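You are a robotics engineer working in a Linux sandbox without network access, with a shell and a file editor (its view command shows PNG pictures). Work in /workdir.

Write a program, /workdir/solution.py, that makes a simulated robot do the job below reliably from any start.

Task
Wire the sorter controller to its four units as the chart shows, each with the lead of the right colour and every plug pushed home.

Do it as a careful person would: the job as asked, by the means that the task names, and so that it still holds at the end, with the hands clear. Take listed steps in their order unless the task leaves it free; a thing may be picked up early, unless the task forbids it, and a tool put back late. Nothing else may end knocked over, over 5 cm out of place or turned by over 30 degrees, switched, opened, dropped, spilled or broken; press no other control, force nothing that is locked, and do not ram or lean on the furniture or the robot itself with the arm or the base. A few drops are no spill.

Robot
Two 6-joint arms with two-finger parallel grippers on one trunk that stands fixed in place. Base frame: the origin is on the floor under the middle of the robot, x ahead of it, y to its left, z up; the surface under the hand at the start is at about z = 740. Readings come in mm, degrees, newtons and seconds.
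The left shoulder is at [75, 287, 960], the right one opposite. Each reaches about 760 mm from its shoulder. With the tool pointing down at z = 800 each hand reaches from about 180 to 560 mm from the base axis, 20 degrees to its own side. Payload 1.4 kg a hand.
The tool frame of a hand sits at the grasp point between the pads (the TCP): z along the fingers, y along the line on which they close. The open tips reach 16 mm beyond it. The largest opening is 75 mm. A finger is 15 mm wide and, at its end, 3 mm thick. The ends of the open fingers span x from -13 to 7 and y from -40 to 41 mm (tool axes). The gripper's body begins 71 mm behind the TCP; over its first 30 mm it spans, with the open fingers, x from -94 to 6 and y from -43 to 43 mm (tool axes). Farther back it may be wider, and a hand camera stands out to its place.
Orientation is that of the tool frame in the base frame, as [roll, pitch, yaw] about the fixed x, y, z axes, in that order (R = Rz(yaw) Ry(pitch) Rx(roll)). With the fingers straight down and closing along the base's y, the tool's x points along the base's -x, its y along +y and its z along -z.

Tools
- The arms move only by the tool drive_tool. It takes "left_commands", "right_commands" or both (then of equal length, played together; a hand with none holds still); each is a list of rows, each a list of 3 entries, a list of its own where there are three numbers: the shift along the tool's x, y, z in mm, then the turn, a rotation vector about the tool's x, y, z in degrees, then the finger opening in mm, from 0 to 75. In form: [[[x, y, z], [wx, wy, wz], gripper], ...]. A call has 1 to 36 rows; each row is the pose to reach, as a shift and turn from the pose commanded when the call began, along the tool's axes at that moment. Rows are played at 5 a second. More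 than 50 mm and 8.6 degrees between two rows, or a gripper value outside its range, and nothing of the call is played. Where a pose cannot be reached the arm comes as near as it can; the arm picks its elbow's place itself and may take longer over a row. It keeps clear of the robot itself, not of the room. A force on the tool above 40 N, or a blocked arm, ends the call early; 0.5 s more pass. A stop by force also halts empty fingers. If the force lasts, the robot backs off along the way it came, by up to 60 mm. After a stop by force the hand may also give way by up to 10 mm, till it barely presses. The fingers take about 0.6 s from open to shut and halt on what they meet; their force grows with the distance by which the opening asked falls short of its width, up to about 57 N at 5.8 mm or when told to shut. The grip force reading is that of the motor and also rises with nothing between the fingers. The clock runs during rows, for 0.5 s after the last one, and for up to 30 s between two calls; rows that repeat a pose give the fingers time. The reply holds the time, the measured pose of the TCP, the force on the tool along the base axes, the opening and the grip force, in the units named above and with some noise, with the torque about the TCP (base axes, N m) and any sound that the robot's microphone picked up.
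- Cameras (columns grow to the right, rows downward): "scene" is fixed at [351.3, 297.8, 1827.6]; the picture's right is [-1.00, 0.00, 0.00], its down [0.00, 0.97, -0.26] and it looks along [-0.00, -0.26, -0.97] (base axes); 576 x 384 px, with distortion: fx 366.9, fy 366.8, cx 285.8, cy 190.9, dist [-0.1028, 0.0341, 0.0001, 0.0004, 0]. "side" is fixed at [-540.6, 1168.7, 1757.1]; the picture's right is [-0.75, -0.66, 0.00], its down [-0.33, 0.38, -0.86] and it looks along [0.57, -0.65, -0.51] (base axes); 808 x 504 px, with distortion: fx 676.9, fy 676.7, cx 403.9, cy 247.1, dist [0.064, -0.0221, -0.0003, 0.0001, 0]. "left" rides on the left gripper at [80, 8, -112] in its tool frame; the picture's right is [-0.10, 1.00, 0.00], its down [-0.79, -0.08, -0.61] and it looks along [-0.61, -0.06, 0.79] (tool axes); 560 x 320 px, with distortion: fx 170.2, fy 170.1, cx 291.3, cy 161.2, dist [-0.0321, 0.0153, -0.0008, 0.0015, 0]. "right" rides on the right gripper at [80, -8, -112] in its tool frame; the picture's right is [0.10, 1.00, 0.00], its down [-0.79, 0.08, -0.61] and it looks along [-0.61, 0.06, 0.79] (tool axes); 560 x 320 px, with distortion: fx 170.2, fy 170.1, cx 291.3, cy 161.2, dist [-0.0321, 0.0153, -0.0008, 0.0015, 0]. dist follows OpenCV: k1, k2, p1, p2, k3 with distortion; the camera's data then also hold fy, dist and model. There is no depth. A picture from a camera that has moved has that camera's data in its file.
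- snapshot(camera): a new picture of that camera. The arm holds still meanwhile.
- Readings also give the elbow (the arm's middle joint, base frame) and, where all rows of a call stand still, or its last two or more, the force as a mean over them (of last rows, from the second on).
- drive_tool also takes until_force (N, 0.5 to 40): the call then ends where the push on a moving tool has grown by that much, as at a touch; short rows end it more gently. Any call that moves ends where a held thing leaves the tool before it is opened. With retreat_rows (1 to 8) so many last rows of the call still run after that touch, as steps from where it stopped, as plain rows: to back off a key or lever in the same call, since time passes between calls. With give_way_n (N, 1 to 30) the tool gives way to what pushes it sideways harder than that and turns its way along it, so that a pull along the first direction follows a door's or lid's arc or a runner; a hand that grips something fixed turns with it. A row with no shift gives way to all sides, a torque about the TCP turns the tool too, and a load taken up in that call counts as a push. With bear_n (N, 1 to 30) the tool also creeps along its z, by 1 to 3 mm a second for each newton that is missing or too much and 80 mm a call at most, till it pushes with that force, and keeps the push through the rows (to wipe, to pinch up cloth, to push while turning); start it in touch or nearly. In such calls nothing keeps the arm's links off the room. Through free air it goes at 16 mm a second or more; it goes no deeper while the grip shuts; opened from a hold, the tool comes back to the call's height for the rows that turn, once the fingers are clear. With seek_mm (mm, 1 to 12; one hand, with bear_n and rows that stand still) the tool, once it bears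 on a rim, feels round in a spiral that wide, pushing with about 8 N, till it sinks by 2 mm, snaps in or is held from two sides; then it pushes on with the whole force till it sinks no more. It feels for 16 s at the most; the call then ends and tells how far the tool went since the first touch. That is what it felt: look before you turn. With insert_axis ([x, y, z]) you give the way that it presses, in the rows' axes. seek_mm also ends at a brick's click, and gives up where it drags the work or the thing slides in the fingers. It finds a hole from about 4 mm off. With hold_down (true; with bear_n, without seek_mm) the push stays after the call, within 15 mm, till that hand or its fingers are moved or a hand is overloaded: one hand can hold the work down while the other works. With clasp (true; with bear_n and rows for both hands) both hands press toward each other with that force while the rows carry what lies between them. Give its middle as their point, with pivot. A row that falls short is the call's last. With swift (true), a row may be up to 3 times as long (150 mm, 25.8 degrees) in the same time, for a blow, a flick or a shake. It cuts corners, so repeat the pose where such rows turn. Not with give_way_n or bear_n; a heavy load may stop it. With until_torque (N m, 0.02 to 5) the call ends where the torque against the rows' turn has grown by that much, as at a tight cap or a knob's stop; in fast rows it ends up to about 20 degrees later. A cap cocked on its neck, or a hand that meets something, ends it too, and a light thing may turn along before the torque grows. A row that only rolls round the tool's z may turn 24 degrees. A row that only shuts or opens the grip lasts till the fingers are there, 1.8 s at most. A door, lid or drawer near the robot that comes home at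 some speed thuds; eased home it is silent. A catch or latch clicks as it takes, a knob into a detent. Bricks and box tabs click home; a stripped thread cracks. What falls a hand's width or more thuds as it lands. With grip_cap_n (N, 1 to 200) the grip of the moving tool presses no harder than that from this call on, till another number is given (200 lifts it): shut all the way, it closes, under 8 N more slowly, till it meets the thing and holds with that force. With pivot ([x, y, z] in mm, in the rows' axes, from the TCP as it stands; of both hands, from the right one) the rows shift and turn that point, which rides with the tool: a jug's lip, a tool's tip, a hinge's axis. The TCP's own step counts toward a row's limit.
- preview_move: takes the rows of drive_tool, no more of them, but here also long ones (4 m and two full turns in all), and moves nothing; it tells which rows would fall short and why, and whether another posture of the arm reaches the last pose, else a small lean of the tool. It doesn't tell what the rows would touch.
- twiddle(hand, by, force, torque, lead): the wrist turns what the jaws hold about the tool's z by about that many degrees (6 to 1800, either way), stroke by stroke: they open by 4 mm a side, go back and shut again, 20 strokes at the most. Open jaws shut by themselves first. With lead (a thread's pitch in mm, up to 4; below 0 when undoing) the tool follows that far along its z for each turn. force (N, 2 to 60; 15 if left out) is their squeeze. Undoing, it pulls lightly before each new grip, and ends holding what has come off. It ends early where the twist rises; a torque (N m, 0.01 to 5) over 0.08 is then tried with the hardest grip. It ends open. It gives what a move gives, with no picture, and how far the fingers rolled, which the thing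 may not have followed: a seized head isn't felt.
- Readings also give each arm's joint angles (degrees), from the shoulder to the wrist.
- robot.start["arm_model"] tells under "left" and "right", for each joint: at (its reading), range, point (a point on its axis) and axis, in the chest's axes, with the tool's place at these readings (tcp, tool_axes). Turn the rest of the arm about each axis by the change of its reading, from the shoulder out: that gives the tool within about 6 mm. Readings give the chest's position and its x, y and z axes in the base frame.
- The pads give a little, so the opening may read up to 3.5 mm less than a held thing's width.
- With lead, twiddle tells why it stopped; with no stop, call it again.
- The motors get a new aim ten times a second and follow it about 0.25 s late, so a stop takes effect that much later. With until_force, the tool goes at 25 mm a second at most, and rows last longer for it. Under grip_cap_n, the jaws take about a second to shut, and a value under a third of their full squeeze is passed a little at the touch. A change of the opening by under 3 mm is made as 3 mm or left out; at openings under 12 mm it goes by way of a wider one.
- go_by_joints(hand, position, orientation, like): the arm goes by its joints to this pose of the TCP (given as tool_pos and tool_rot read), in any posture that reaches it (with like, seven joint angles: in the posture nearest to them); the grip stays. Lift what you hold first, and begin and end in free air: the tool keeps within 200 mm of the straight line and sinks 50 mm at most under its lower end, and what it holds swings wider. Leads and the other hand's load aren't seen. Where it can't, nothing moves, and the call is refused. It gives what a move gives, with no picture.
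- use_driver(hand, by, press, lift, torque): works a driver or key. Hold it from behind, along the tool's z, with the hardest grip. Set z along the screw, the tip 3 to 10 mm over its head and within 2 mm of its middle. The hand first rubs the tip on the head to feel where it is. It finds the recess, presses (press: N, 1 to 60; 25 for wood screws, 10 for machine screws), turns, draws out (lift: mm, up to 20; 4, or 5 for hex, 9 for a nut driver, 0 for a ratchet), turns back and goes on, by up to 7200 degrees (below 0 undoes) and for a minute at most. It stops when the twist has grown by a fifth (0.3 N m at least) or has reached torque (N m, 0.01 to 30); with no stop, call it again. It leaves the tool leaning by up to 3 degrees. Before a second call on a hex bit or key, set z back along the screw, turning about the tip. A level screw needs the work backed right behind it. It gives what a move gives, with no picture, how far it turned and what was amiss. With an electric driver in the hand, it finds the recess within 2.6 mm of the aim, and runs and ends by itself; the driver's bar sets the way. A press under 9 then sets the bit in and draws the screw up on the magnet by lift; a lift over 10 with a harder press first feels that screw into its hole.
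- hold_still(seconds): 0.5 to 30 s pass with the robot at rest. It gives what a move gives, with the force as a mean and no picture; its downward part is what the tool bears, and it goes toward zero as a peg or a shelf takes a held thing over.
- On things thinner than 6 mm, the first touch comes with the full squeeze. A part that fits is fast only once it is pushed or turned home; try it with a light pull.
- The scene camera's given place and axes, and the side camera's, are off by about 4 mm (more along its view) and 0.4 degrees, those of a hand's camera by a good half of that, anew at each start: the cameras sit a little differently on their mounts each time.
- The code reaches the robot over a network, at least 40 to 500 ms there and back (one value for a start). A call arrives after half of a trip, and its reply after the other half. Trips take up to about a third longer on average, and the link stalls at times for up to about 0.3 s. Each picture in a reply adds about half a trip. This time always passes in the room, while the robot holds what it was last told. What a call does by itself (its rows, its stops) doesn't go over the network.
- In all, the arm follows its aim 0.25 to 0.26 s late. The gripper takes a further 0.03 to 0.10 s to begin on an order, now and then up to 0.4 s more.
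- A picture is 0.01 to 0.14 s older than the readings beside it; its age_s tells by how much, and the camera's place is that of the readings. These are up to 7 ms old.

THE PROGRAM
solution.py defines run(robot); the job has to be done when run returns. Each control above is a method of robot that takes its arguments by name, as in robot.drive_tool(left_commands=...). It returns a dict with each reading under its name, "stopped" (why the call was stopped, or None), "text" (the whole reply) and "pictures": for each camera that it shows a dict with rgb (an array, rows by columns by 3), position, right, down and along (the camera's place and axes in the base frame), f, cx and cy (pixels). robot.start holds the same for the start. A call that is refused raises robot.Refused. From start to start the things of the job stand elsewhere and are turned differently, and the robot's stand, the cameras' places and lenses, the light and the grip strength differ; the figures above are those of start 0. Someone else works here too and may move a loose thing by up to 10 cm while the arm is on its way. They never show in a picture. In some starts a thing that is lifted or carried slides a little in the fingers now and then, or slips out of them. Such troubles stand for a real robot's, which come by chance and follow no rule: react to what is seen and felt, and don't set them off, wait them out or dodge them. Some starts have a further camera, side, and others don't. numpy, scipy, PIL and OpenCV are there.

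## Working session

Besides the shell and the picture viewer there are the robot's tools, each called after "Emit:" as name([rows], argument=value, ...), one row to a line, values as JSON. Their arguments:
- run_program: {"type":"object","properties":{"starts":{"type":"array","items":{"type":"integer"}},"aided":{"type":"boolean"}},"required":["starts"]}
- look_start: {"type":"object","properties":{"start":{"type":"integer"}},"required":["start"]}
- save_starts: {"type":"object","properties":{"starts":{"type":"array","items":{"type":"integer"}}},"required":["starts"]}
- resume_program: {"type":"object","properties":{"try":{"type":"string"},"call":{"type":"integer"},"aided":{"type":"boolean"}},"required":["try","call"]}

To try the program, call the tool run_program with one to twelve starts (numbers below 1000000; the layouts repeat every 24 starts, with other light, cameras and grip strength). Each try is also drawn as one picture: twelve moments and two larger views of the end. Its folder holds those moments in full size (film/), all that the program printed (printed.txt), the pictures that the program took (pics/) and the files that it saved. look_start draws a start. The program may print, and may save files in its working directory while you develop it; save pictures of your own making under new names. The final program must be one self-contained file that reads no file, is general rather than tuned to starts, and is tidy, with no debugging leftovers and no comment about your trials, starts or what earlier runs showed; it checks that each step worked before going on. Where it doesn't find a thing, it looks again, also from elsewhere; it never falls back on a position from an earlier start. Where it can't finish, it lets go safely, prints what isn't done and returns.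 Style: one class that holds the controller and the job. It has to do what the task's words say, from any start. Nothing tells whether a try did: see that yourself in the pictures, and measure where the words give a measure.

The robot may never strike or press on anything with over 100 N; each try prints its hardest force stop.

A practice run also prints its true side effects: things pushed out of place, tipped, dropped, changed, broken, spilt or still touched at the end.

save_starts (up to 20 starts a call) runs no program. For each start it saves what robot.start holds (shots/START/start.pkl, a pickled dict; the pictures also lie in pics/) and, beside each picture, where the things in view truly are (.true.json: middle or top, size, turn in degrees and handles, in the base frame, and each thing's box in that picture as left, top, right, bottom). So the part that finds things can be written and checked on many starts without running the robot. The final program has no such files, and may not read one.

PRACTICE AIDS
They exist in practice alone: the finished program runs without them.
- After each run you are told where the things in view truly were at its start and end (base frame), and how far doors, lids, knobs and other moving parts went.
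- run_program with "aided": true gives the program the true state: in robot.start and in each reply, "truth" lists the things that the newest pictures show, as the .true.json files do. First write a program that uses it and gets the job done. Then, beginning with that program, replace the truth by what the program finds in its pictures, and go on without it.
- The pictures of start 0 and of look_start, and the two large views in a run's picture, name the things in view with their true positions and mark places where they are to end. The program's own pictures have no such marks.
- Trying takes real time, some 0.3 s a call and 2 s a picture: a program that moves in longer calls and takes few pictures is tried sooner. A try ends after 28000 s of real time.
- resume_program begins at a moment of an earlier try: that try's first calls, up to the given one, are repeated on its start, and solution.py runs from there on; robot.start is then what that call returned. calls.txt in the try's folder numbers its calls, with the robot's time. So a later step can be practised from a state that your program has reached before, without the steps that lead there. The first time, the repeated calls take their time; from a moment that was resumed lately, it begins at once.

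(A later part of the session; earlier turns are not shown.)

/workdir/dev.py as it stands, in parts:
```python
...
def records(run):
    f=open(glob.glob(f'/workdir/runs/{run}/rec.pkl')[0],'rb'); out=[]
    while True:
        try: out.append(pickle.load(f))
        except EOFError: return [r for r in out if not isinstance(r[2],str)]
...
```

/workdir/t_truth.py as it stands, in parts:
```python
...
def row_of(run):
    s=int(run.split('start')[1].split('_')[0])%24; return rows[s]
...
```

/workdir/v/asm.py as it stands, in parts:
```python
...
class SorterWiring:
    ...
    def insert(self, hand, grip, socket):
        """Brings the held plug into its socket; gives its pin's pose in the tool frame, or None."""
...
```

Emit:
run_program(starts=[0,1,3,5,7,8,9,11,14,15,17,18], aided=true)

```text
start 0: the program ran to its end; ended at 509 s after 277 calls; force stops 0; side effects: none; picture: runs/017_start0/film.png
truly, at the start (base frame, mm): yellow lead middle [353.0, 197.0, 743.0]; yellow plug middle [455.0, 386.0, 747.0], turned -94.0 degrees; yellow plug middle [429.0, -3.0, 747.0], turned -94.0 degrees; red lead middle [392.0, 200.0, 743.0]; red plug middle [458.0, 343.0, 747.0], turned -91.0 degrees; red plug middle [451.0, 53.0, 747.0], turned -91.0 degrees; white lead middle [414.0, -306.0, 743.0]; white plug middle [458.0, -80.0, 747.0], turned -78.0 degrees; white plug middle [538.0, -462.0, 747.0], turned -78.0 degrees; blue lead middle [430.0, -294.0, 743.0]; blue plug middle [530.0, -171.0, 747.0], turned -105.0 degrees; blue plug middle [454.0, -451.0, 747.0], turned -105.0 degrees
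truly, at the end (base frame, mm): yellow lead middle [348.0, 118.0, 755.0]; yellow plug middle [476.0, 245.0, 778.0], turned -90.0 degrees; yellow plug middle [475.0, -20.0, 778.0], turned -90.0 degrees; red lead middle [394.0, 9.0, 763.0]; red plug middle [473.0, 140.0, 777.0], turned -90.0 degrees; red plug middle [474.0, -120.0, 778.0], turned -90.0 degrees; white lead middle [355.0, -133.0, 758.0]; white plug middle [474.0, 30.0, 778.0], turned -90.0 degrees; white plug middle [474.0, -230.0, 778.0], turned -90.0 degrees; blue lead middle [400.0, -202.0, 759.0]; blue plug middle [475.0, -70.0, 778.0], turned -90.0 degrees; blue plug middle [475.0, -335.0, 778.0], turned -90.0 degrees; sorting cup middle [493.0, -585.0, 762.0], turned -90.0 degrees; bearing ball middle [397.0, -663.0, 761.0], turned -90.0 degrees; bearing ball middle [439.0, -663.0, 761.0], turned -90.0 degrees; scrap tray middle [558.0, 530.0, 755.0], turned -90.0 degrees
All eight plugs are home.

start 1: the program ran to its end; ended at 402 s after 246 calls; force stops 0; side effects: none; picture: runs/017_start1/film.png
truly, at the start (base frame, mm): yellow lead middle [309.0, 313.0, 716.0]; yellow plug middle [405.0, 492.0, 749.0], turned -95.0 degrees; yellow plug middle [371.0, 103.0, 750.0], turned -112.0 degrees; red lead middle [442.0, 374.0, 743.0]; red plug middle [548.0, 491.0, 747.0], turned -109.0 degrees; red plug middle [454.0, 217.0, 747.0], turned -109.0 degrees; white lead middle [463.0, -142.0, 743.0]; white plug middle [510.0, 67.0, 747.0], turned -79.0 degrees; white plug middle [587.0, -316.0, 747.0], turned -79.0 degrees; blue lead middle [510.0, -148.0, 743.0]; blue plug middle [502.0, 14.0, 747.0], turned -63.0 degrees; blue plug middle [635.0, -243.0, 747.0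], turned -63.0 degrees
truly, at the end (base frame, mm): yellow lead middle [399.0, 266.0, 755.0]; yellow plug middle [526.0, 395.0, 778.0], turned -90.0 degrees; yellow plug middle [525.0, 130.0, 778.0], turned -89.0 degrees; red lead middle [443.0, 159.0, 765.0]; red plug middle [524.0, 290.0, 778.0], turned -89.0 degrees; red plug middle [524.0, 30.0, 778.0], turned -89.0 degrees; white lead middle [405.0, 25.0, 755.0]; white plug middle [524.0, 180.0, 778.0], turned -90.0 degrees; white plug middle [523.0, -80.0, 777.0], turned -90.0 degrees; blue lead middle [448.0, -57.0, 758.0]; blue plug middle [526.0, 80.0, 778.0], turned -90.0 degrees; blue plug middle [525.0, -185.0, 778.0], turned -90.0 degrees; bearing ball middle [447.0, -513.0, 761.0], turned -90.0 degrees; bearing ball middle [447.0, -555.0, 761.0], turned -90.0 degrees; bearing ball middle [489.0, -513.0, 761.0], turned -90.0 degrees; bearing ball middle [447.0, -597.0, 761.0], turned -90.0 degrees
All eight plugs are home.

start 3: the program ran to its end; ended at 526 s after 267 calls; force stops 0; side effects: none; picture: runs/017_start3/film.png
truly, at the start (base frame, mm): yellow lead middle [304.0, 209.0, 743.0]; yellow plug middle [349.0, 418.0, 747.0], turned -78.0 degrees; yellow plug middle [433.0, 37.0, 747.0], turned -78.0 degrees; red lead middle [355.0, 263.0, 743.0]; red plug middle [424.0, 405.0, 747.0], turned -93.0 degrees; red plug middle [411.0, 115.0, 747.0], turned -92.0 degrees; white lead middle [248.0, -222.0, 707.0]; white plug middle [294.0, -14.0, 755.0], turned -67.0 degrees; white plug middle [346.0, -398.0, 749.0], turned -83.0 degrees; blue lead middle [317.0, -152.0, 743.0]; blue plug middle [417.0, -29.0, 747.0], turned -105.0 degrees; blue plug middle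 [341.0, -309.0, 747.0], turned -105.0 degrees
truly, at the end (base frame, mm): yellow lead middle [348.0, 163.0, 756.0]; yellow plug middle [475.0, 295.0, 778.0], turned -90.0 degrees; yellow plug middle [475.0, 30.0, 778.0], turned -89.0 degrees; red lead middle [393.0, 60.0, 767.0]; red plug middle [473.0, 190.0, 778.0], turned -90.0 degrees; red plug middle [474.0, -70.0, 778.0], turned -90.0 degrees; white lead middle [347.0, -46.0, 761.0]; white plug middle [474.0, 80.0, 778.0], turned -90.0 degrees; white plug middle [474.0, -180.0, 778.0], turned -90.0 degrees; blue lead middle [399.0, -152.0, 758.0]; blue plug middle [475.0, -20.0, 778.0], turned -91.0 degrees; blue plug middle [475.0, -285.0, 778.0], turned -90.0 degrees; bearing ball middle [397.0, -613.0, 761.0], turned -90.0 degrees; sorting cup middle [493.0, -535.0, 762.0], turned -90.0 degrees; bearing ball middle [439.0, -613.0, 761.0], turned -90.0 degrees; bearing ball middle [397.0, -655.0, 761.0], turned -90.0 degrees
All eight plugs are home.

start 5: the program ran to its end; ended at 514 s after 263 calls; force stops 1, the hardest at 40 N; side effects: none; picture: runs/017_start5/film.png
truly, at the start (base frame, mm): yellow lead middle [457.0, 245.0, 743.0]; yellow plug middle [589.0, 415.0, 747.0], turned -103.0 degrees; yellow plug middle [498.0, 43.0, 747.0], turned -97.0 degrees; red lead middle [408.0, 224.0, 744.0]; red plug middle [416.0, 380.0, 747.0], turned -72.0 degrees; red plug middle [513.0, 101.0, 747.0], turned -76.0 degrees; white lead middle [314.0, -193.0, 727.0]; white plug middle [396.0, 2.0, 748.0], turned -87.0 degrees; white plug middle [400.0, -387.0, 747.0], turned -92.0 degrees; blue lead middle [519.0, -259.0, 743.0]; blue plug middle [602.0, -125.0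, 747.0], turned -99.0 degrees; blue plug middle [564.0, -412.0, 747.0], turned -98.0 degrees
truly, at the end (base frame, mm): yellow lead middle [407.0, 182.0, 755.0]; yellow plug middle [525.0, 295.0, 778.0], turned -91.0 degrees; yellow plug middle [525.0, 30.0, 778.0], turned -89.0 degrees; red lead middle [443.0, 60.0, 764.0]; red plug middle [524.0, 190.0, 778.0], turned -90.0 degrees; red plug middle [523.0, -70.0, 778.0], turned -90.0 degrees; white lead middle [397.0, -51.0, 757.0]; white plug middle [524.0, 80.0, 778.0], turned -90.0 degrees; white plug middle [524.0, -180.0, 778.0], turned -90.0 degrees; blue lead middle [448.0, -152.0, 761.0]; blue plug middle [525.0, -20.0, 778.0], turned -90.0 degrees; blue plug middle [525.0, -285.0, 778.0], turned -90.0 degrees; bearing ball middle [447.0, -613.0, 761.0], turned -90.0 degrees; bearing ball middle [489.0, -613.0, 761.0], turned -90.0 degrees; bearing ball middle [447.0, -655.0, 761.0], turned -90.0 degrees; sorting cup middle [543.0, -535.0, 762.0], turned -90.0 degrees
All eight plugs are home.

start 7: the program ran to its end; ended at 553 s after 280 calls; force stops 0; side effects: none; picture: runs/017_start7/film.png
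truly, at the start (base frame, mm): yellow lead middle [379.0, 231.0, 744.0]; yellow plug middle [496.0, 415.0, 747.0], turned -99.0 degrees; yellow plug middle [432.0, 30.0, 747.0], turned -99.0 degrees; red lead middle [357.0, 239.0, 743.0]; red plug middle [391.0, 393.0, 747.0], turned -79.0 degrees; red plug middle [446.0, 108.0, 747.0], turned -79.0 degrees; white lead middle [293.0, -195.0, 743.0]; white plug middle [412.0, -17.0, 747.0], turned -100.0 degrees; white plug middle [346.0, -402.0, 747.0], turned -100.0 degrees; blue lead middle [407.0, -260.0, 743.0]; blue plug middle [430.0, -103.0, 747.0], turned -74.0 degrees; blue plug middle [509.0, -382.0, 747.0], turned -74.0 degrees
truly, at the end (base frame, mm): yellow lead middle [381.0, 176.0, 759.0]; yellow plug middle [475.0, 295.0, 778.0], turned -91.0 degrees; yellow plug middle [475.0, 30.0, 778.0], turned -90.0 degrees; red lead middle [394.0, 61.0, 766.0]; red plug middle [474.0, 190.0, 778.0], turned -90.0 degrees; red plug middle [474.0, -70.0, 778.0], turned -90.0 degrees; white lead middle [348.0, -57.0, 754.0]; white plug middle [473.0, 80.0, 778.0], turned -91.0 degrees; white plug middle [473.0, -180.0, 778.0], turned -89.0 degrees; blue lead middle [400.0, -153.0, 759.0]; blue plug middle [475.0, -20.0, 778.0], turned -90.0 degrees; blue plug middle [475.0, -285.0, 778.0], turned -90.0 degrees; bearing ball middle [397.0, -613.0, 761.0], turned -90.0 degrees; sorting cup middle [493.0, -535.0, 762.0], turned -90.0 degrees; bearing ball middle [439.0, -613.0, 761.0], turned -90.0 degrees; bearing ball middle [397.0, -655.0, 761.0], turned -90.0 degrees
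All eight plugs are home.

start 8: the program ran to its end; ended at 467 s after 270 calls; force stops 0; side effects: none; picture: runs/017_start8/film.png
truly, at the start (base frame, mm): yellow lead middle [281.0, 267.0, 743.0]; yellow plug middle [377.0, 459.0, 747.0], turned -92.0 degrees; yellow plug middle [363.0, 69.0, 747.0], turned -92.0 degrees; red lead middle [443.0, 324.0, 743.0]; red plug middle [546.0, 444.0, 747.0], turned -107.0 degrees; red plug middle [459.0, 167.0, 747.0], turned -107.0 degrees; white lead middle [366.0, -167.0, 743.0]; white plug middle [456.0, 27.0, 747.0], turned -91.0 degrees; white plug middle [450.0, -363.0, 747.0], turned -91.0 degrees; blue lead middle [346.0, -54.0, 748.0]; blue plug middle [435.0, 77.0, 747.0], turned -102.0 degrees; blue plug middle [376.0, -207.0, 747.0], turned -102.0 degrees
truly, at the end (base frame, mm): yellow lead middle [347.0, 211.0, 758.0]; yellow plug middle [474.0, 345.0, 778.0], turned -90.0 degrees; yellow plug middle [475.0, 80.0, 778.0], turned -90.0 degrees; red lead middle [423.0, 109.0, 776.0]; red plug middle [393.0, 266.0, 750.0], turned -36.0 degrees; red plug middle [473.0, -20.0, 778.0], turned -89.0 degrees; white lead middle [422.0, -14.0, 756.0]; white plug middle [474.0, 130.0, 778.0], turned -90.0 degrees; white plug middle [474.0, -130.0, 778.0], turned -89.0 degrees; blue lead middle [400.0, -104.0, 763.0]; blue plug middle [475.0, 30.0, 778.0], turned -90.0 degrees; blue plug middle [475.0, -235.0, 778.0], turned -90.0 degrees; bearing ball middle [397.0, -563.0, 761.0], turned -90.0 degrees; bearing ball middle [439.0, -563.0, 761.0], turned -90.0 degrees; bearing ball middle [397.0, -605.0, 761.0], turned -90.0 degrees; sorting cup middle [493.0, -485.0, 762.0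], turned -90.0 degrees
Not plugged home: GATES

start 9: the program ran to its end; ended at 543 s after 290 calls; force stops 0; side effects: none; picture: runs/017_start9/film.png
truly, at the start (base frame, mm): yellow lead middle [267.0, 246.0, 736.0]; yellow plug middle [391.0, 420.0, 747.0], turned -101.0 degrees; yellow plug middle [316.0, 36.0, 748.0], turned -102.0 degrees; red lead middle [379.0, 222.0, 743.0]; red plug middle [416.0, 375.0, 747.0], turned -80.0 degrees; red plug middle [465.0, 89.0, 747.0], turned -80.0 degrees; white lead middle [354.0, -214.0, 743.0]; white plug middle [429.0, -8.0, 747.0], turned -85.0 degrees; white plug middle [463.0, -396.0, 747.0], turned -85.0 degrees; blue lead middle [269.0, -158.0, 742.0]; blue plug middle [312.0, -6.0, 747.0], turned -82.0 degrees; blue plug middle [354.0, -293.0, 747.0], turned -82.0 degrees
truly, at the end (base frame, mm): yellow lead middle [347.0, 162.0, 755.0]; yellow plug middle [475.0, 295.0, 778.0], turned -90.0 degrees; yellow plug middle [473.0, 30.0, 778.0], turned -89.0 degrees; red lead middle [394.0, 60.0, 767.0]; red plug middle [474.0, 190.0, 778.0], turned -91.0 degrees; red plug middle [474.0, -70.0, 778.0], turned -89.0 degrees; white lead middle [345.0, -58.0, 757.0]; white plug middle [474.0, 80.0, 778.0], turned -90.0 degrees; white plug middle [473.0, -180.0, 778.0], turned -90.0 degrees; blue lead middle [400.0, -152.0, 759.0]; blue plug middle [475.0, -20.0, 778.0], turned -91.0 degrees; blue plug middle [475.0, -285.0, 778.0], turned -90.0 degrees; bearing ball middle [397.0, -613.0, 761.0], turned -90.0 degrees; sorting cup middle [493.0, -535.0, 762.0], turned -90.0 degrees; bearing ball middle [439.0, -613.0, 761.0], turned -90.0 degrees; bearing ball middle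 [397.0, -655.0, 761.0], turned -90.0 degrees
All eight plugs are home.

start 11: the program ran to its end; ended at 477 s after 277 calls; force stops 0; side effects: none; picture: runs/017_start11/film.png
truly, at the start (base frame, mm): yellow lead middle [408.0, 293.0, 743.0]; yellow plug middle [548.0, 458.0, 747.0], turned -105.0 degrees; yellow plug middle [437.0, 84.0, 747.0], turned -103.0 degrees; red lead middle [313.0, 262.0, 743.0]; red plug middle [356.0, 413.0, 747.0], turned -82.0 degrees; red plug middle [396.0, 129.0, 747.0], turned -80.0 degrees; white lead middle [313.0, -185.0, 745.0]; white plug middle [392.0, -6.0, 747.0], turned -99.0 degrees; white plug middle [401.0, -366.0, 747.0], turned -80.0 degrees; blue lead middle [304.0, -95.0, 744.0]; blue plug middle [343.0, 48.0, 747.0], turned -89.0 degrees; blue plug middle [399.0, -206.0, 747.0], turned -66.0 degrees
truly, at the end (base frame, mm): yellow lead middle [348.0, 213.0, 755.0]; yellow plug middle [476.0, 345.0, 778.0], turned -90.0 degrees; yellow plug middle [475.0, 80.0, 778.0], turned -90.0 degrees; red lead middle [394.0, 109.0, 766.0]; red plug middle [474.0, 240.0, 778.0], turned -90.0 degrees; red plug middle [474.0, -20.0, 778.0], turned -89.0 degrees; white lead middle [392.0, -23.0, 760.0]; white plug middle [474.0, 130.0, 778.0], turned -90.0 degrees; white plug middle [474.0, -130.0, 778.0], turned -90.0 degrees; blue lead middle [400.0, -102.0, 759.0]; blue plug middle [475.0, 30.0, 778.0], turned -91.0 degrees; blue plug middle [475.0, -235.0, 778.0], turned -90.0 degrees; bearing ball middle [397.0, -563.0, 761.0], turned -90.0 degrees; bearing ball middle [439.0, -563.0, 761.0], turned -90.0 degrees; bearing ball middle [397.0, -605.0, 761.0], turned -90.0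 degrees; sorting cup middle [493.0, -485.0, 762.0], turned -90.0 degrees
All eight plugs are home.

start 14: the program ran to its end; ended at 466 s after 240 calls; force stops 0; side effects: none; picture: runs/017_start14/film.png
truly, at the start (base frame, mm): yellow lead middle [311.0, 210.0, 743.0]; yellow plug middle [384.0, 411.0, 747.0], turned -85.0 degrees; yellow plug middle [415.0, 22.0, 747.0], turned -85.0 degrees; red lead middle [468.0, 325.0, 743.0]; red plug middle [583.0, 432.0, 747.0], turned -114.0 degrees; red plug middle [466.0, 167.0, 747.0], turned -114.0 degrees; white lead middle [336.0, -221.0, 743.0]; white plug middle [443.0, -36.0, 747.0], turned -96.0 degrees; white plug middle [403.0, -424.0, 747.0], turned -96.0 degrees; blue lead middle [364.0, -241.0, 743.0]; blue plug middle [428.0, -96.0, 747.0], turned -90.0 degrees; blue plug middle [428.0, -386.0, 747.0], turned -90.0 degrees; wiring chart middle [712.0, -118.0, 873.0], turned -101.0 degrees
truly, at the end (base frame, mm): yellow lead middle [348.0, 165.0, 756.0]; yellow plug middle [475.0, 295.0, 778.0], turned -90.0 degrees; yellow plug middle [475.0, 30.0, 778.0], turned -89.0 degrees; red lead middle [393.0, 60.0, 768.0]; red plug middle [474.0, 190.0, 777.0], turned -90.0 degrees; red plug middle [474.0, -70.0, 778.0], turned -90.0 degrees; white lead middle [348.0, -57.0, 757.0]; white plug middle [474.0, 80.0, 778.0], turned -90.0 degrees; white plug middle [473.0, -180.0, 778.0], turned -90.0 degrees; blue lead middle [399.0, -152.0, 758.0]; blue plug middle [475.0, -20.0, 778.0], turned -91.0 degrees; blue plug middle [475.0, -285.0, 778.0], turned -90.0 degrees; bearing ball middle [397.0, -613.0, 761.0], turned -90.0 degrees; sorting cup middle [493.0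, -535.0, 762.0], turned -90.0 degrees; bearing ball middle [439.0, -613.0, 761.0], turned -90.0 degrees; bearing ball middle [397.0, -655.0, 761.0], turned -90.0 degrees
All eight plugs are home.

start 15: the program ran to its end; ended at 569 s after 353 calls; force stops 1, the hardest at 40 N; side effects: none; picture: runs/017_start15/film.png
truly, at the start (base frame, mm): yellow lead middle [260.0, 245.0, 720.0]; yellow plug middle [369.0, 421.0, 747.0], turned -98.0 degrees; yellow plug middle [311.0, 32.0, 751.0], turned -113.0 degrees; red lead middle [336.0, 225.0, 743.0]; red plug middle [384.0, 376.0, 747.0], turned -84.0 degrees; red plug middle [414.0, 87.0, 747.0], turned -84.0 degrees; white lead middle [392.0, -161.0, 743.0]; white plug middle [457.0, 43.0, 747.0], turned -84.0 degrees; white plug middle [500.0, -345.0, 747.0], turned -84.0 degrees; blue lead middle [312.0, -173.0, 743.0]; blue plug middle [400.0, -41.0, 747.0], turned -100.0 degrees; blue plug middle [351.0, -327.0, 747.0], turned -100.0 degrees; wiring chart middle [738.0, 83.0, 873.0], turned -80.0 degrees
truly, at the end (base frame, mm): yellow lead middle [348.0, 161.0, 758.0]; yellow plug middle [475.0, 295.0, 779.0], turned -91.0 degrees; yellow plug middle [475.0, 30.0, 778.0], turned -90.0 degrees; red lead middle [393.0, 60.0, 766.0]; red plug middle [474.0, 190.0, 778.0], turned -90.0 degrees; red plug middle [473.0, -70.0, 778.0], turned -90.0 degrees; white lead middle [347.0, -55.0, 755.0]; white plug middle [474.0, 80.0, 778.0], turned -90.0 degrees; white plug middle [473.0, -181.0, 778.0], turned -87.0 degrees; blue lead middle [398.0, -151.0, 757.0]; blue plug middle [475.0, -20.0, 778.0], turned -91.0 degrees; blue plug middle [473.0, -285.0, 777.0],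 turned -91.0 degrees; bearing ball middle [397.0, -613.0, 761.0], turned -90.0 degrees; sorting cup middle [493.0, -535.0, 762.0], turned -90.0 degrees; bearing ball middle [439.0, -613.0, 761.0], turned -90.0 degrees; bearing ball middle [397.0, -655.0, 761.0], turned -90.0 degrees
Not plugged home: COUNTER

start 17: the program ran to its end; ended at 432 s after 277 calls; force stops 1, the hardest at 40 N; side effects: none; picture: runs/017_start17/film.png
truly, at the start (base frame, mm): yellow lead middle [370.0, 317.0, 743.0]; yellow plug middle [473.0, 503.0, 747.0], turned -94.0 degrees; yellow plug middle [441.0, 114.0, 747.0], turned -95.0 degrees; red lead middle [320.0, 243.0, 744.0]; red plug middle [442.0, 336.0, 747.0], turned -122.0 degrees; red plug middle [316.0, 89.0, 747.0], turned -112.0 degrees; white lead middle [315.0, -31.0, 743.0]; white plug middle [409.0, 165.0, 747.0], turned -96.0 degrees; white plug middle [372.0, -223.0, 747.0], turned -96.0 degrees; blue lead middle [358.0, -180.0, 743.0]; blue plug middle [377.0, -17.0, 747.0], turned -71.0 degrees; blue plug middle [473.0, -291.0, 747.0], turned -71.0 degrees
truly, at the end (base frame, mm): yellow lead middle [348.0, 264.0, 756.0]; yellow plug middle [475.0, 395.0, 778.0], turned -90.0 degrees; yellow plug middle [476.0, 130.0, 778.0], turned -90.0 degrees; red lead middle [393.0, 159.0, 765.0]; red plug middle [474.0, 290.0, 778.0], turned -90.0 degrees; red plug middle [474.0, 30.0, 778.0], turned -90.0 degrees; white lead middle [360.0, 18.0, 757.0]; white plug middle [474.0, 180.0, 778.0], turned -90.0 degrees; white plug middle [474.0, -80.0, 778.0], turned -89.0 degrees; blue lead middle [394.0, -57.0, 765.0]; blue plug middle [475.0, 80.0, 778.0], turned -90.0 degrees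; blue plug middle [475.0, -185.0, 778.0], turned -90.0 degrees; bearing ball middle [397.0, -513.0, 761.0], turned -90.0 degrees; bearing ball middle [397.0, -555.0, 761.0], turned -90.0 degrees; bearing ball middle [439.0, -513.0, 761.0], turned -90.0 degrees; bearing ball middle [397.0, -597.0, 761.0], turned -90.0 degrees
All eight plugs are home.

start 18: the program ran to its end; ended at 893 s after 522 calls; force stops 0; side effects: none; picture: runs/017_start18/film.png
truly, at the start (base frame, mm): yellow lead middle [330.0, 200.0, 743.0]; yellow plug middle [456.0, 373.0, 747.0], turned -102.0 degrees; yellow plug middle [378.0, -9.0, 747.0], turned -102.0 degrees; red lead middle [370.0, 182.0, 743.0]; red plug middle [435.0, 327.0, 747.0], turned -91.0 degrees; red plug middle [431.0, 37.0, 747.0], turned -91.0 degrees; white lead middle [424.0, -271.0, 745.0]; white plug middle [446.0, -47.0, 747.0], turned -73.0 degrees; white plug middle [562.0, -419.0, 747.0], turned -73.0 degrees; blue lead middle [367.0, -303.0, 743.0]; blue plug middle [370.0, -145.0, 747.0], turned -67.0 degrees; blue plug middle [483.0, -412.0, 747.0], turned -67.0 degrees; scrap tray middle [558.0, 530.0, 755.0], turned -90.0 degrees; hand wheel middle [368.0, 735.0, 748.0], turned -90.0 degrees; wiring chart middle [695.0, -36.0, 873.0], turned -85.0 degrees
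truly, at the end (base frame, mm): yellow lead middle [349.0, 115.0, 757.0]; yellow plug middle [476.0, 245.0, 778.0], turned -91.0 degrees; yellow plug middle [475.0, -20.0, 778.0], turned -90.0 degrees; red lead middle [400.0, 10.0, 761.0]; red plug middle [473.0, 140.0, 778.0], turned -90.0 degrees; red plug middle [474.0, -120.0, 778.0], turned -90.0 degrees; white lead middle [323.0, -139.0, 752.0]; white plug middle [414.0, -18.0, 747.0], turned -126.0 degrees; white plug middle [474.0, -230.0, 778.0], turned -89.0 degrees; blue lead middle [399.0, -205.0, 758.0]; blue plug middle [475.0, -70.0, 778.0], turned -90.0 degrees; blue plug middle [475.0, -335.0, 778.0], turned -90.0 degrees; sorting cup middle [493.0, -585.0, 762.0], turned -90.0 degrees; bearing ball middle [397.0, -663.0, 761.0], turned -90.0 degrees; scrap tray middle [558.0, 530.0, 755.0], turned -90.0 degrees; bearing ball middle [439.0, -663.0, 761.0], turned -90.0 degrees
Not plugged home: A
```

```bash
cd /workdir && python3 sm.py '017*' | cut -c1-330
```

```text
017_start0 
 13 shift C: haul right 8 pinch3.4 26B ok, 
 50 shift D: r w15.3 put[-45,125 66A ok, 
 89 C: rX w15.0 pitch-10 f p22! 112DX ok, 135COUNTER ok, 163BELT[38,1,34,0,12] ok, 195SENSOR ok, 
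 219 GATES: l w15.3 pitch6 f f f p22! seatGATES,2.1,0.84,1.00 seatGATES,2.2,0.90,1.00 
 253 push again GATES: w15.0 p24 STOP(stopped in row 9 (left hand)) p30 
END 509.3 [] Counter({'GATES': 2}) Counter({'C': 2, 'D': 1, 'B': 0, 'A': 0, 'COUNTER': 0, 'BELT': 0, 'SENSOR': 0, 'GATES': 0})
017_start1 
 13 shift COUNTER: haul right 4 pinch3.1 
 27 B: l w14.9 f f f p22! 52A ok, 75C[38,1,30,0,0] ok, 99D ok, 
 128 SENSOR: l w14.7 f f p22 p26! 
 155 GATES: l w14.9 f f f p22 p26! 
 184 COUNTER: r w14.9 pitch-7 f p22 p26! 
 212 BELT: r[38,1,34,0,12] w14.9 f f p22! 
END 401.9 [] Counter() Counter({'COUNTER': 2, 'B': 0, 'A': 0, 'C': 0, 'D': 0, 'SENSOR': 0, 'GATES': 0, 'BELT': 0})
017_start11 
 14 shift SENSOR: l w15.0 put[-45,405 
 30 B: l w14.8 f p22! seatB,-0.7,0.56,1.00 
 53 shift A: l w15.0 put[-45,-125 69C[31,0,34,0,0] ok, 
 93 shift D: l w15.0 put[-45,125 
 110 A: haul right 4 pinch3.4 125A ok, 148D ok, 173GATES ok, 196SENSOR ok, 
 220 COUNTER: r w14.8 f f p22 f f p22 p26! 248BELT ok, 
END 476.5 [] Counter() Counter({'A': 2, 'SENSOR': 1, 'D': 1, 'B': 0, 'C': 0, 'GATES': 0, 'COUNTER': 0, 'BELT': 0})
017_start14 
 14 shift GATES: l[38,1,34,0,12] 
 22 B: l w15.0 f f p22! 50A ok, 74C ok, 98D ok, 
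 127 SENSOR: l w15.0 f f f p22! 155COUNTER ok, 
 179 BELT: r 187BELT ok, 211GATES ok, 
END 465.6 [] Counter({'GATES': 1, 'BELT': 1}) Counter({'GATES': 1, 'B': 0, 'A': 0, 'C': 0, 'D': 0, 'SENSOR': 0, 'COUNTER': 0, 'BELT': 0})
017_start15 
 14 shift B: l[12,0,34,0,0] w15.2 put[-45,135 
 35 shift BELT: r[38,1,30,0,12] w14.9 put[-45,-370 
 55 C: r w15.2 f f p22 f p22! 81D ok, 105A ok, 
 128 B: l w15.2 f p22 f p22! 
 153 GATES: l[38,0,34,0,0] w15.2 f f p22 p26! 
 178 SENSOR: l[38,0,34,0,0] w14.9 f f p22! 
 205 COUNTER: r STOP(stopped in row 5 (right hand) w14.9 pitch-4 f p22 p26 STOP(stopped in row 9 (right hand) p30! seatCOUNTER,2.1,0.82,0.00 
 231 BELT: r w14.9 f p22 p26! seatCOUNTER,2.5,0.84,0.00 seatCOUNTER,1.9,0.80,0.00 
 260 push again COUNTER: w15.2 p24 STOP(stopped in row 9 (right hand) p30 seatCOUNTER,2.2,0.82,0.00 seatCOUNTER,2.4,0.84,0.00 
 283 push again COUNTER: w15.2 p24 STOP(stopped in row 8 (right hand) p30 seatCOUNTER,2.2,0.80,0.00 seatBELT,-0.3,0.59,1.00 seatCOUNTER,2.8,0.82,0.00 
 306 push again COUNTER: w15.2 p24 STOP(stopped in row 9 (right hand) p30 seatCOUNTER,1.8,0.72,0.00 seatCOUNTER,2.0,0.83,0.00 
 329 push again COUNTER: w15.2 p24 STOP(stopped in row 9 (right hand) p30 seatCOUNTER,2.3,0.75,0.00 seatBELT,-0.3,0.57,1.00 seatCOUNTER,2.7,0.89,0.00 
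END 569.1 ['COUNTER'] Counter({'COUNTER': 8}) Counter({'B': 1, 'BELT': 1, 'C': 0, 'D': 0, 'A': 0, 'GATES': 0, 'SENSOR': 0, 'COUNTER': 0})
017_start17 
 14 D: l[12,0,34,0,0] w14.8 put[-45,-75 30A ok, 
 53 B: l w14.8 pitch4 f p22 p26 STOP(stopped in row 9 (left hand)) p30 seatB,7.5,0.82,1.00 
 77 push again B: w14.8 p24! 91DX ok, 
 114 C: l w14.8 pitch-4 f f p22 p26! 
 143 SENSOR: l w14.8 f f p22! 
 172 BELT: r STOP(stopped in row 1 (right hand) w25.7 190GATES ok, 
 218 BELT: r w15.2 pitch-7 f f f p22! 247COUNTER ok, 
END 431.7 [] Counter({'B': 2, 'BELT': 1}) Counter({'D': 0, 'A': 0, 'B': 0, 'C': 0, 'SENSOR': 0, 'BELT': 0, 'GATES': 0, 'COUNTER': 0})
017_start18 
 13 shift BELT: r w15.1 put[-45,-415 29D ok, 
 56 shift A: r w15.1 put[-45,95 
 76 C: r[38,0,34,0,0] w15.1 f p22 p26 STOP(stopped in row 10 (right han) p30 seatC,3.3,0.92,1.00 
 104 push again C: w15.1 p24 p30 seatC,2.3,0.87,1.00 
 122 A: no haul [0.3 
 124 shift A: no haul [0.3 
 126 B: l w15.1 f f f f f f f f f f put[-45,25 
 167 B: l w15.1 f f p22 f f p22 f f p22! seatC,2.6,0.80,1.00 204GATES[38,0,34,0,0] ok, 
 227 SENSOR: l w14.8 f f p22 f f p22 f f f p22! seatSENSOR,-1.0,0.58,1.00 
 263 A: no haul [0.3 
 265 A: no haul [0.2 
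 270 shift BELT: haul right 15 pinch3.1 
 283 COUNTER: haul right 3 pinch3.9 
 296 COUNTER: r w15.1 f p22 f f p22! 
 326 A: 
 326 unplug B: w15.1 HEARD(pop) p-14! put[-45,125 seatB,1.5,0.25,-1.00 seatC,3.1,0.86,1.00 
 341 push again C: w15.1 p24! 
 355 B: r w15.1 f p22 p26 p30 seatB,4.3,0.93,1.00 
 382 push again B: w15.1 p24! 396BELT ok, 
 423 A: 
 423 unplug B: w15.1 HEARD(pop) p-14! put[-45,125 seatB,1.7,0.14,-1.00 
 440 B: r w15.1 f f f p22! 
 470 A: 
 470 unplug D: w15.1 HEARD(pop) p-14! put[-45,-110 seatD,3.8,0.10,-1.00 
 489 D: rX w15.1 f f f p22! seatSENSOR,-0.6,0.58,1.00 
END 893.0 ['A'] Counter({'A': 7, 'C': 4, 'B': 3, 'BELT': 1}) Counter({'A': 6, 'BELT': 3, 'COUNTER': 1, 'D': 0, 'C': 0, 'B': 0, 'GATES': 0, 'SENSOR': 0})
017_start3 
 13 shift A: l[3,0,34,0,0] w15.1 put[-65,-125 35B ok, 58C ok, 85D ok, 
 114 A: l w15.1 pitch-5 f p22! 
 142 COUNTER: r[38,0,30,0,0] w14.8 f f f p22 p26! 168BELT ok, 
 196 SENSOR: l[38,0,34,0,0] w15.1 f p22 STOP(stopped in row 9 (left hand)) p26 seatSENSOR,4.5,0.87,1.00 
 219 push again SENSOR: w15.1 p24! 
 233 GATES: l w15.1 f f p22! 
END 525.9 [] Counter({'SENSOR': 2}) Counter({'A': 1, 'B': 0, 'C': 0, 'D': 0, 'COUNTER': 0, 'BELT': 0, 'SENSOR': 0, 'GATES': 0})
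017_start5 
 13 C: haul right 22 STOP(stopped in row 1 (right hand) pinch10.1 
 26 C: haul right 22 pinch3.1 39B ok, 64D ok, 
 90 SENSOR: l[38,1,30,2,-12] w14.8 f f p22 STOP(stopped in row 10 (left hand) p26! 
 120 A: l w14.8 f f p22! 145C[31,0,34,0,12] ok, 175BELT ok, 
 200 COUNTER: r w14.8 f p22 f f p22! 
 233 GATES: l w14.8 f f p22! seatSENSOR,-0.2,0.55,1.00 
END 514.1 [] Counter({'C': 1}) Counter({'C': 2, 'B': 0, 'D': 0, 'SENSOR': 0, 'A': 0, 'BELT': 0, 'COUNTER': 0, 'GATES': 0})
017_start7 14B ok, 
 37 shift D: l w15.1 put[-45,125 
 53 A: l w15.1 pitch-7 f p22 p26 p30 seatA,-0.2,0.55,0.35 
 76 push again A: w14.8 p24! seatA,0.4,0.53,1.00 91C ok, 
 114 D: rX w15.1 f f p22! 
 142 COUNTER: r w15.1 f p22 f p22 p26! 
 168 BELT: r w14.8 f p22! seatBELT,1.8,0.70,1.00 
 194 GATES: lX w15.1 pitch-12 f f f f f p22 p26 p30 seatGATES,1.1,0.07,-1.00 
 227 SENSOR: l w15.1 f p22! seatSENSOR,-0.9,0.53,1.00 
 250 GATES: l w14.8 f p22 p26! seatSENSOR,-0.5,0.57,1.00 
END 553.0 [] Counter({'A': 2, 'GATES': 1}) Counter({'D': 1, 'B': 0, 'A': 0, 'C': 0, 'COUNTER': 0, 'BELT': 0, 'GATES': 0, 'SENSOR': 0})
017_start8 
 14 shift GATES: l w15.1 put[-45,355 30D ok, 53A ok, 76C ok, 
 100 B: l[38,0,34,0,0] w15.1 f f p22 f p22 p26! 
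 131 SENSOR: l w15.1 f f p22 p26 STOP(stopped in row 9 (left hand)) p30 
 158 GATES: l[38,0,34,0,0] 168BELT ok, 193COUNTER ok, 
 218 GATES: l[22,0,34,0,0] 
 226 GATES: l 
 232 GATES: haul left 3 pinch0.0 
 244 GATES: l 
 250 GATES: l[38,0,34,0,0] 
 256 GATES: l 
END 467.0 ['GATES'] Counter({'GATES': 7}) Counter({'GATES': 2, 'D': 0, 'A': 0, 'C': 0, 'B': 0, 'SENSOR': 0, 'BELT': 0, 'COUNTER': 0})
017_start9 
 14 shift B: l[12,0,34,0,0] w15.0 put[-85,30 
 30 shift C: l[12,0,34,0,0] w15.2 put[-85,-120 
 46 shift A: l w14.7 put[-45,135 
 62 B: l w15.2 f p22 f p22 p26 STOP(stopped in row 10 (left hand) p30 91C ok, 115D ok, 
 143 A: l w14.7 f p22! seatB,1.7,0.95,1.00 166SENSOR ok, 
 191 GATES: l w14.7 f f f p22! 219BELT[31,0,26,-2,12] ok, 
 246 COUNTER: r w15.0 f p22 p26 STOP(stopped in row 9 (right hand) p30 seatCOUNTER,5.4,0.74,0.00 
 270 push again COUNTER: w15.2 p24! 
END 542.8 [] Counter({'COUNTER': 2}) Counter({'B': 1, 'C': 1, 'A': 1, 'D': 0, 'SENSOR': 0, 'GATES': 0, 'BELT': 0, 'COUNTER': 0})
```

```bash
cd /workdir && cat t_truth.py; grep -n -A32 "connect COUNTER" runs/017_start15/log.txt | cut -c1-170; python3 t_truth.py 017_start15 b 205 345 | cut -c1-200 | tail -40
```

```text
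"""true plug places (front, heading, pitch; row frame) whenever they change"""
from dev import *
import sys
rows=pickle.load(open('v/rows.pkl','rb'))
def plugs(o,row):
    out=[]
    for t in o.get('truth',[]):
        if 'plug' in t['name']:
            c=t['name'].split()[0]; a=np.radians(t['yaw']+90); p=np.radians(t["tilt"]-90); d=np.array([np.cos(a)*np.cos(p),np.sin(a)*np.cos(p),np.sin(p)])
            f=np.array(t['centre'])-(row[0],row[1],740)+d*(28-(10 if c in('white','red') else 13))/2
            out.append((c,f,(t['yaw']+270)%360-180,t["tilt"]-90))
    return out
def row_of(run):
    s=int(run.split('start')[1].split('_')[0])%24; return rows[s]
if __name__=='__main__':
    run=sys.argv[1]; R=records(run); row=row_of(run); cols=sys.argv[2]; lo,hi=(int(sys.argv[3]),int(sys.argv[4])) if len(sys.argv)>3 else (0,9999)
    last=[]
    for n,(name,kw,o) in enumerate(R):
        if isinstance(o,str): continue
        new=[]
        for c,f,a,p in plugs(o,row):
            if c[0] not in cols: continue
            if not any(c==c2 and np.abs(f-f2).max()<1.3 and abs(a-a2)<2.5 for c2,f2,a2,p2 in last):
                new.append('%s(%.0f,%.0f,%.0f|%d,%d)'%(c[0],*f,a,p))
                same=[i for i,x in enumerate(last) if x[0]==c]
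                if len(same)>=2: last.pop(min(same,key=lambda i:np.linalg.norm(last[i][1]-f)))
                last.append((c,f,a,p))
        if new and lo<=n<=hi: print(n,*new,end=' ; ')
    print()
137:205 == connect COUNTER 335.1
138-205 pick {'hand': 'right', 'tilt': 38, 'slant': 1, 'opening': 34, 'aside': 0, 'roll': 0} 0.00
139-208    follow 0.92 [-145.4 -336.4 7.0][-48.5 0.7 0.8]0.95 [-145.0 -337.2 6.8][-48.9 1.5 0.1]0.94 2.03
140-210    follow 0.76 [-144.7 -337.6 6.9][-49.3 1.2 0.3]0.90 [-145.4 -337.1 7.2][-49.6 1.6 -0.8]0.90 1.90
141-211    STOP stopped in row 5 (right hand): the force on the tool passed its limit at 40 N (the readings are from after the stop); the commanded pose is now the measur
142-212    miss [-1.7 -1.5 1.8] [-1.3, 0.6, 1.6]
143-213    shut 14.9 59.4
144-214    grip [0.2 0.2 0.1] [-0.1 0.0 0.0] 0.67 tip [-24.5 -2.5 -4.9] row 0.87
145-214    suits [11.2 32.9 95.6]
146-216    grip [-0.1 0.0 -0.5] [-0.1 -4.6 -0.0] 0.68 tip [-24.0 -2.3 -6.4] row 0.71
147-216    suits [14.2 31.4 96.8]
148-219    trim [-0.4 -1.5 -0.4]
149-220    feel 0 [1.9 -1.1 0.4] [3.4 3.0 1.8]
150-221    push 22 [9.8 0.4 -0.5] set()
151-222    push 26 [14.6 0.5 -0.4] set()
152-223    heard snap
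153-223    STOP stopped in row 9 (right hand): the arm was blocked; the commanded pose is now the measured one
154-223    push 30 [13.2 0.0 -0.6] {'snap'}
155-229    seat COUNTER 2.1 0.82 0.00 row 0.76
156-231 view right [-132.8 -357.0 112.3] 0.83 w*1.4(-49,-355,-26,0)
157-231 == connect BELT 378.6
158-231 pick {'hand': 'right', 'tilt': 38, 'slant': 1, 'opening': 34, 'aside': 0, 'roll': 0} 0.00
159-234    follow 0.81 [-49.0 -357.0 7.2][-27.4 0.0 0.6]0.60
160-236    follow 0.74 [-49.0 -357.0 7.1][-28.1 0.4 0.1]0.58
161-238    miss [0.4 0.3 0.9] [-0.4, -0.3, 1.0]
162-239    shut 14.9 59.2
163-240    grip [-0.2 0.0 0.5] [-0.1 -0.9 0.0] 0.72 tip [-21.7 -1.9 -7.2] row 0.74
164-240    suits [9.4 30.6 90.8]
165-242    grip [-0.0 -0.1 0.8] [0.2 0.4 0.0] 0.90 tip [-21.7 -1.5 -7.8] row 0.60
166-242    suits [8.8 30.0 90.6]
167-245    trim [-0.6 -1.2 -0.8]
168-246    feel 0 [-2.0 -0.3 0.3] [-0.6 2.6 1.4]
169-247    push 22 [3.1 1.4 1.3] set()
215 b(-46,-293,30|-1,-2) ; 217 b(-24,-293,37|-1,3) ; 219 b(-14,-292,40|-1,4) ; 220 b(-13,-289,41|-2,4) ; 221 b(-7,-290,37|0,3) ; 222 b(-2,-290,37|0,2) ; 293 b(-4,-290,38|0,0) ; 315 b(-1,-290,37|-1,2) 
```

```bash
cd /workdir && cat > t_home.py <<'EOF'
"""raw true x of each seated plug's middle over time, relative to the row"""
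from dev import *
from t_truth import row_of
import sys,collections
SO={"SENSOR": 290.0, "GATES": 185.0, "A": 75.0, "B": 25.0,"C": -25.0, "D": -75.0, "BELT": -185.0, "COUNTER": -290.0}
for run in sorted(os.path.basename(d) for p in sys.argv[1:] for d in glob.glob(f'runs/{p}')):
    R=records(run); row=row_of(run); H=collections.defaultdict(list)
    for n,(name,kw,o) in enumerate(R):
        if 'snap' in str(o.get('heard')): H['snap'].append(n)
        for t in o.get('truth',[]):
            if 'plug' in t['name']:
                c=np.array(t['centre'])-(row[0],row[1],740)
                for s,y in SO.items():
                    if abs(c[1]-y)<2.5 and c[2]>34 and c[0]>-17:
                        v=(c[0],t['yaw']+90,t['tilt']-90)
                        if not H[s] or H[s][-1][1]!=v: H[s].append((n,v))
    print(run,'snaps',H['snap'])
    for s in SO:
        print('  ',s,*['%d:%g(%g,%g)'%(n,*v) for n,v in H[s]][:22])
EOF
python3 t_home.py 017_start15 017_start9 017_start0; python3 - <<'EOF'
import sys; sys.path.insert(0,'/workdir')
from dev import *
R=records('017_start15')
print([t for t in R[229][2]['truth'] if 'plug' in t['name']][:2])
print(R[223][2]['text'])
EOF
```

```text
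017_start0 snaps [43, 82, 105, 128, 156, 183, 212, 241]
   SENSOR 211:-11(0,0) 212:-7(0,0)
   GATES 241:-11(0,2) 242:-12(0,1) 261:-12(1,2) 262:-9(0,2) 263:-10(0,1) 264:-10(1,3) 265:-10(0,3)
   A 82:-9(0,1) 83:-9(0,0)
   B 42:-12(0,-1) 43:-7(0,-1) 44:-8(0,-2) 45:-8(0,-1) 122:-8(0,0)
   C 105:-7(0,0) 106:-8(0,-1) 154:-8(0,0)
   D 128:-9(0,0)
   BELT 183:-9(0,1) 184:-9(0,0)
   COUNTER 155:-12(-1,-2) 156:-8(-1,-2) 157:-8(-1,-3) 158:-8(0,-2)
017_start15 snaps [74, 97, 121, 146, 171, 197, 223, 248]
   SENSOR 197:-8(0,-2) 198:-8(0,-4) 199:-8(-1,-2)
   GATES 170:-13(0,1) 171:-9(0,1)
   A 121:-9(0,2) 122:-9(0,1)
   B 146:-7(0,0) 147:-8(0,-1) 190:-8(0,0)
   C 74:-8(-1,1) 75:-8(0,0) 221:-8(-1,0)
   D 97:-10(-1,2) 98:-10(0,1)
   BELT 247:-14(1,1) 248:-9(1,1) 250:-10(3,1)
   COUNTER 221:-14(0,3) 222:-9(0,2) 223:-10(0,1) 224:-10(0,3) 241:-10(0,2) 268:-10(-1,2) 269:-8(-1,2) 270:-10(-1,1) 271:-10(-1,3) 272:-10(-1,2) 292:-8(0,2) 293:-11(0,0) 294:-10(0,3) 295:-10(0,2) 314:-10(-1,2) 315:-8(-1,2) 316:-10(0,1) 317:-10(0,2) 337:-10(-1,2) 338:-8(-1,2) 339:-10(0,1) 340:-10(-1,3)
017_start9 snaps [108, 135, 159, 184, 209, 239, 277]
   SENSOR 184:-8(0,0) 185:-8(0,-1)
   GATES 209:-9(0,1) 210:-9(0,0) 261:-9(-1,0)
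   A 159:-9(0,0) 160:-9(0,-1) 208:-9(0,0)
   B 80:-12(0,-3) 81:-10(0,-4) 83:-10(0,-3) 84:-10(0,-1) 183:-10(1,-1)
   C 107:-13(0,-3) 108:-8(1,-3) 110:-8(0,-2) 201:-8(0,-1) 262:-8(-1,-1)
   D 135:-9(0,1) 136:-9(0,0) 256:-9(1,0)
   BELT 239:-10(0,2) 240:-10(0,1)
   COUNTER 262:-14(-1,-4) 263:-13(-1,-6) 264:-13(0,-7) 265:-13(0,-6) 266:-14(3,1) 276:-14(-1,1) 277:-8(0,1) 278:-8(0,0)
[{'name': 'yellow plug', 'centre': [475.0, 295.0, 779.0], 'size': [16.0, 14.0, 41.0], 'yaw': -91.0, 'tilt': 88, 'foot_top_z': [771.0, 786.0]}, {'name': 'yellow plug', 'centre': [475.0, 30.0, 778.0], 'size': [16.0, 14.0, 41.0], 'yaw': -90.0, 'tilt': 90, 'foot_top_z': [771.0, 785.0]}]
t: 369.4
left_tool_pos: [341.2, 464.9, 966.7]
left_tool_rot: [179.2, 19.2, 177.6]
left_wrist_force: [-0.4, 0.3, -0.2]
left_wrist_torque: [0.01, 0.06, 0.07]
left_width: 74.6
left_grasp_force: 0.0
left_joint angles: [-31.3, 4.5, 0.0, 102.4, 56.4, 80.1, -32.2]
left_elbow: [95.0, 321.1, 1223.1]
right_tool_pos: [457.7, -285.6, 785.4]
right_tool_rot: [-179.3, 41.1, -177.1]
right_wrist_force: [-1.1, 1.4, -3.0]
right_wrist_torque: [-0.02, 0.07, 0.01]
right_width: 14.9
right_grasp_force: 58.5
right_joint angles: [2.2, 24.0, 0.0, 134.5, -19.5, 90.3, -0.5]
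right_elbow: [186.9, -295.2, 1201.1]
right joints allow a turn about the tool's z of: [120.0, -120.0]
chest position: [0.1, 0.1, 959.9]
chest axes: [[1.0, 0.0002, -0.0001], [-0.0002, 1.0, 0.0], [0.0001, 0.0, 1.0]]
heard: snap
stops so far: 2, the hardest at 40 N
stopped in row 9 (right hand): the arm was blocked; the commanded pose is now the measured one
```

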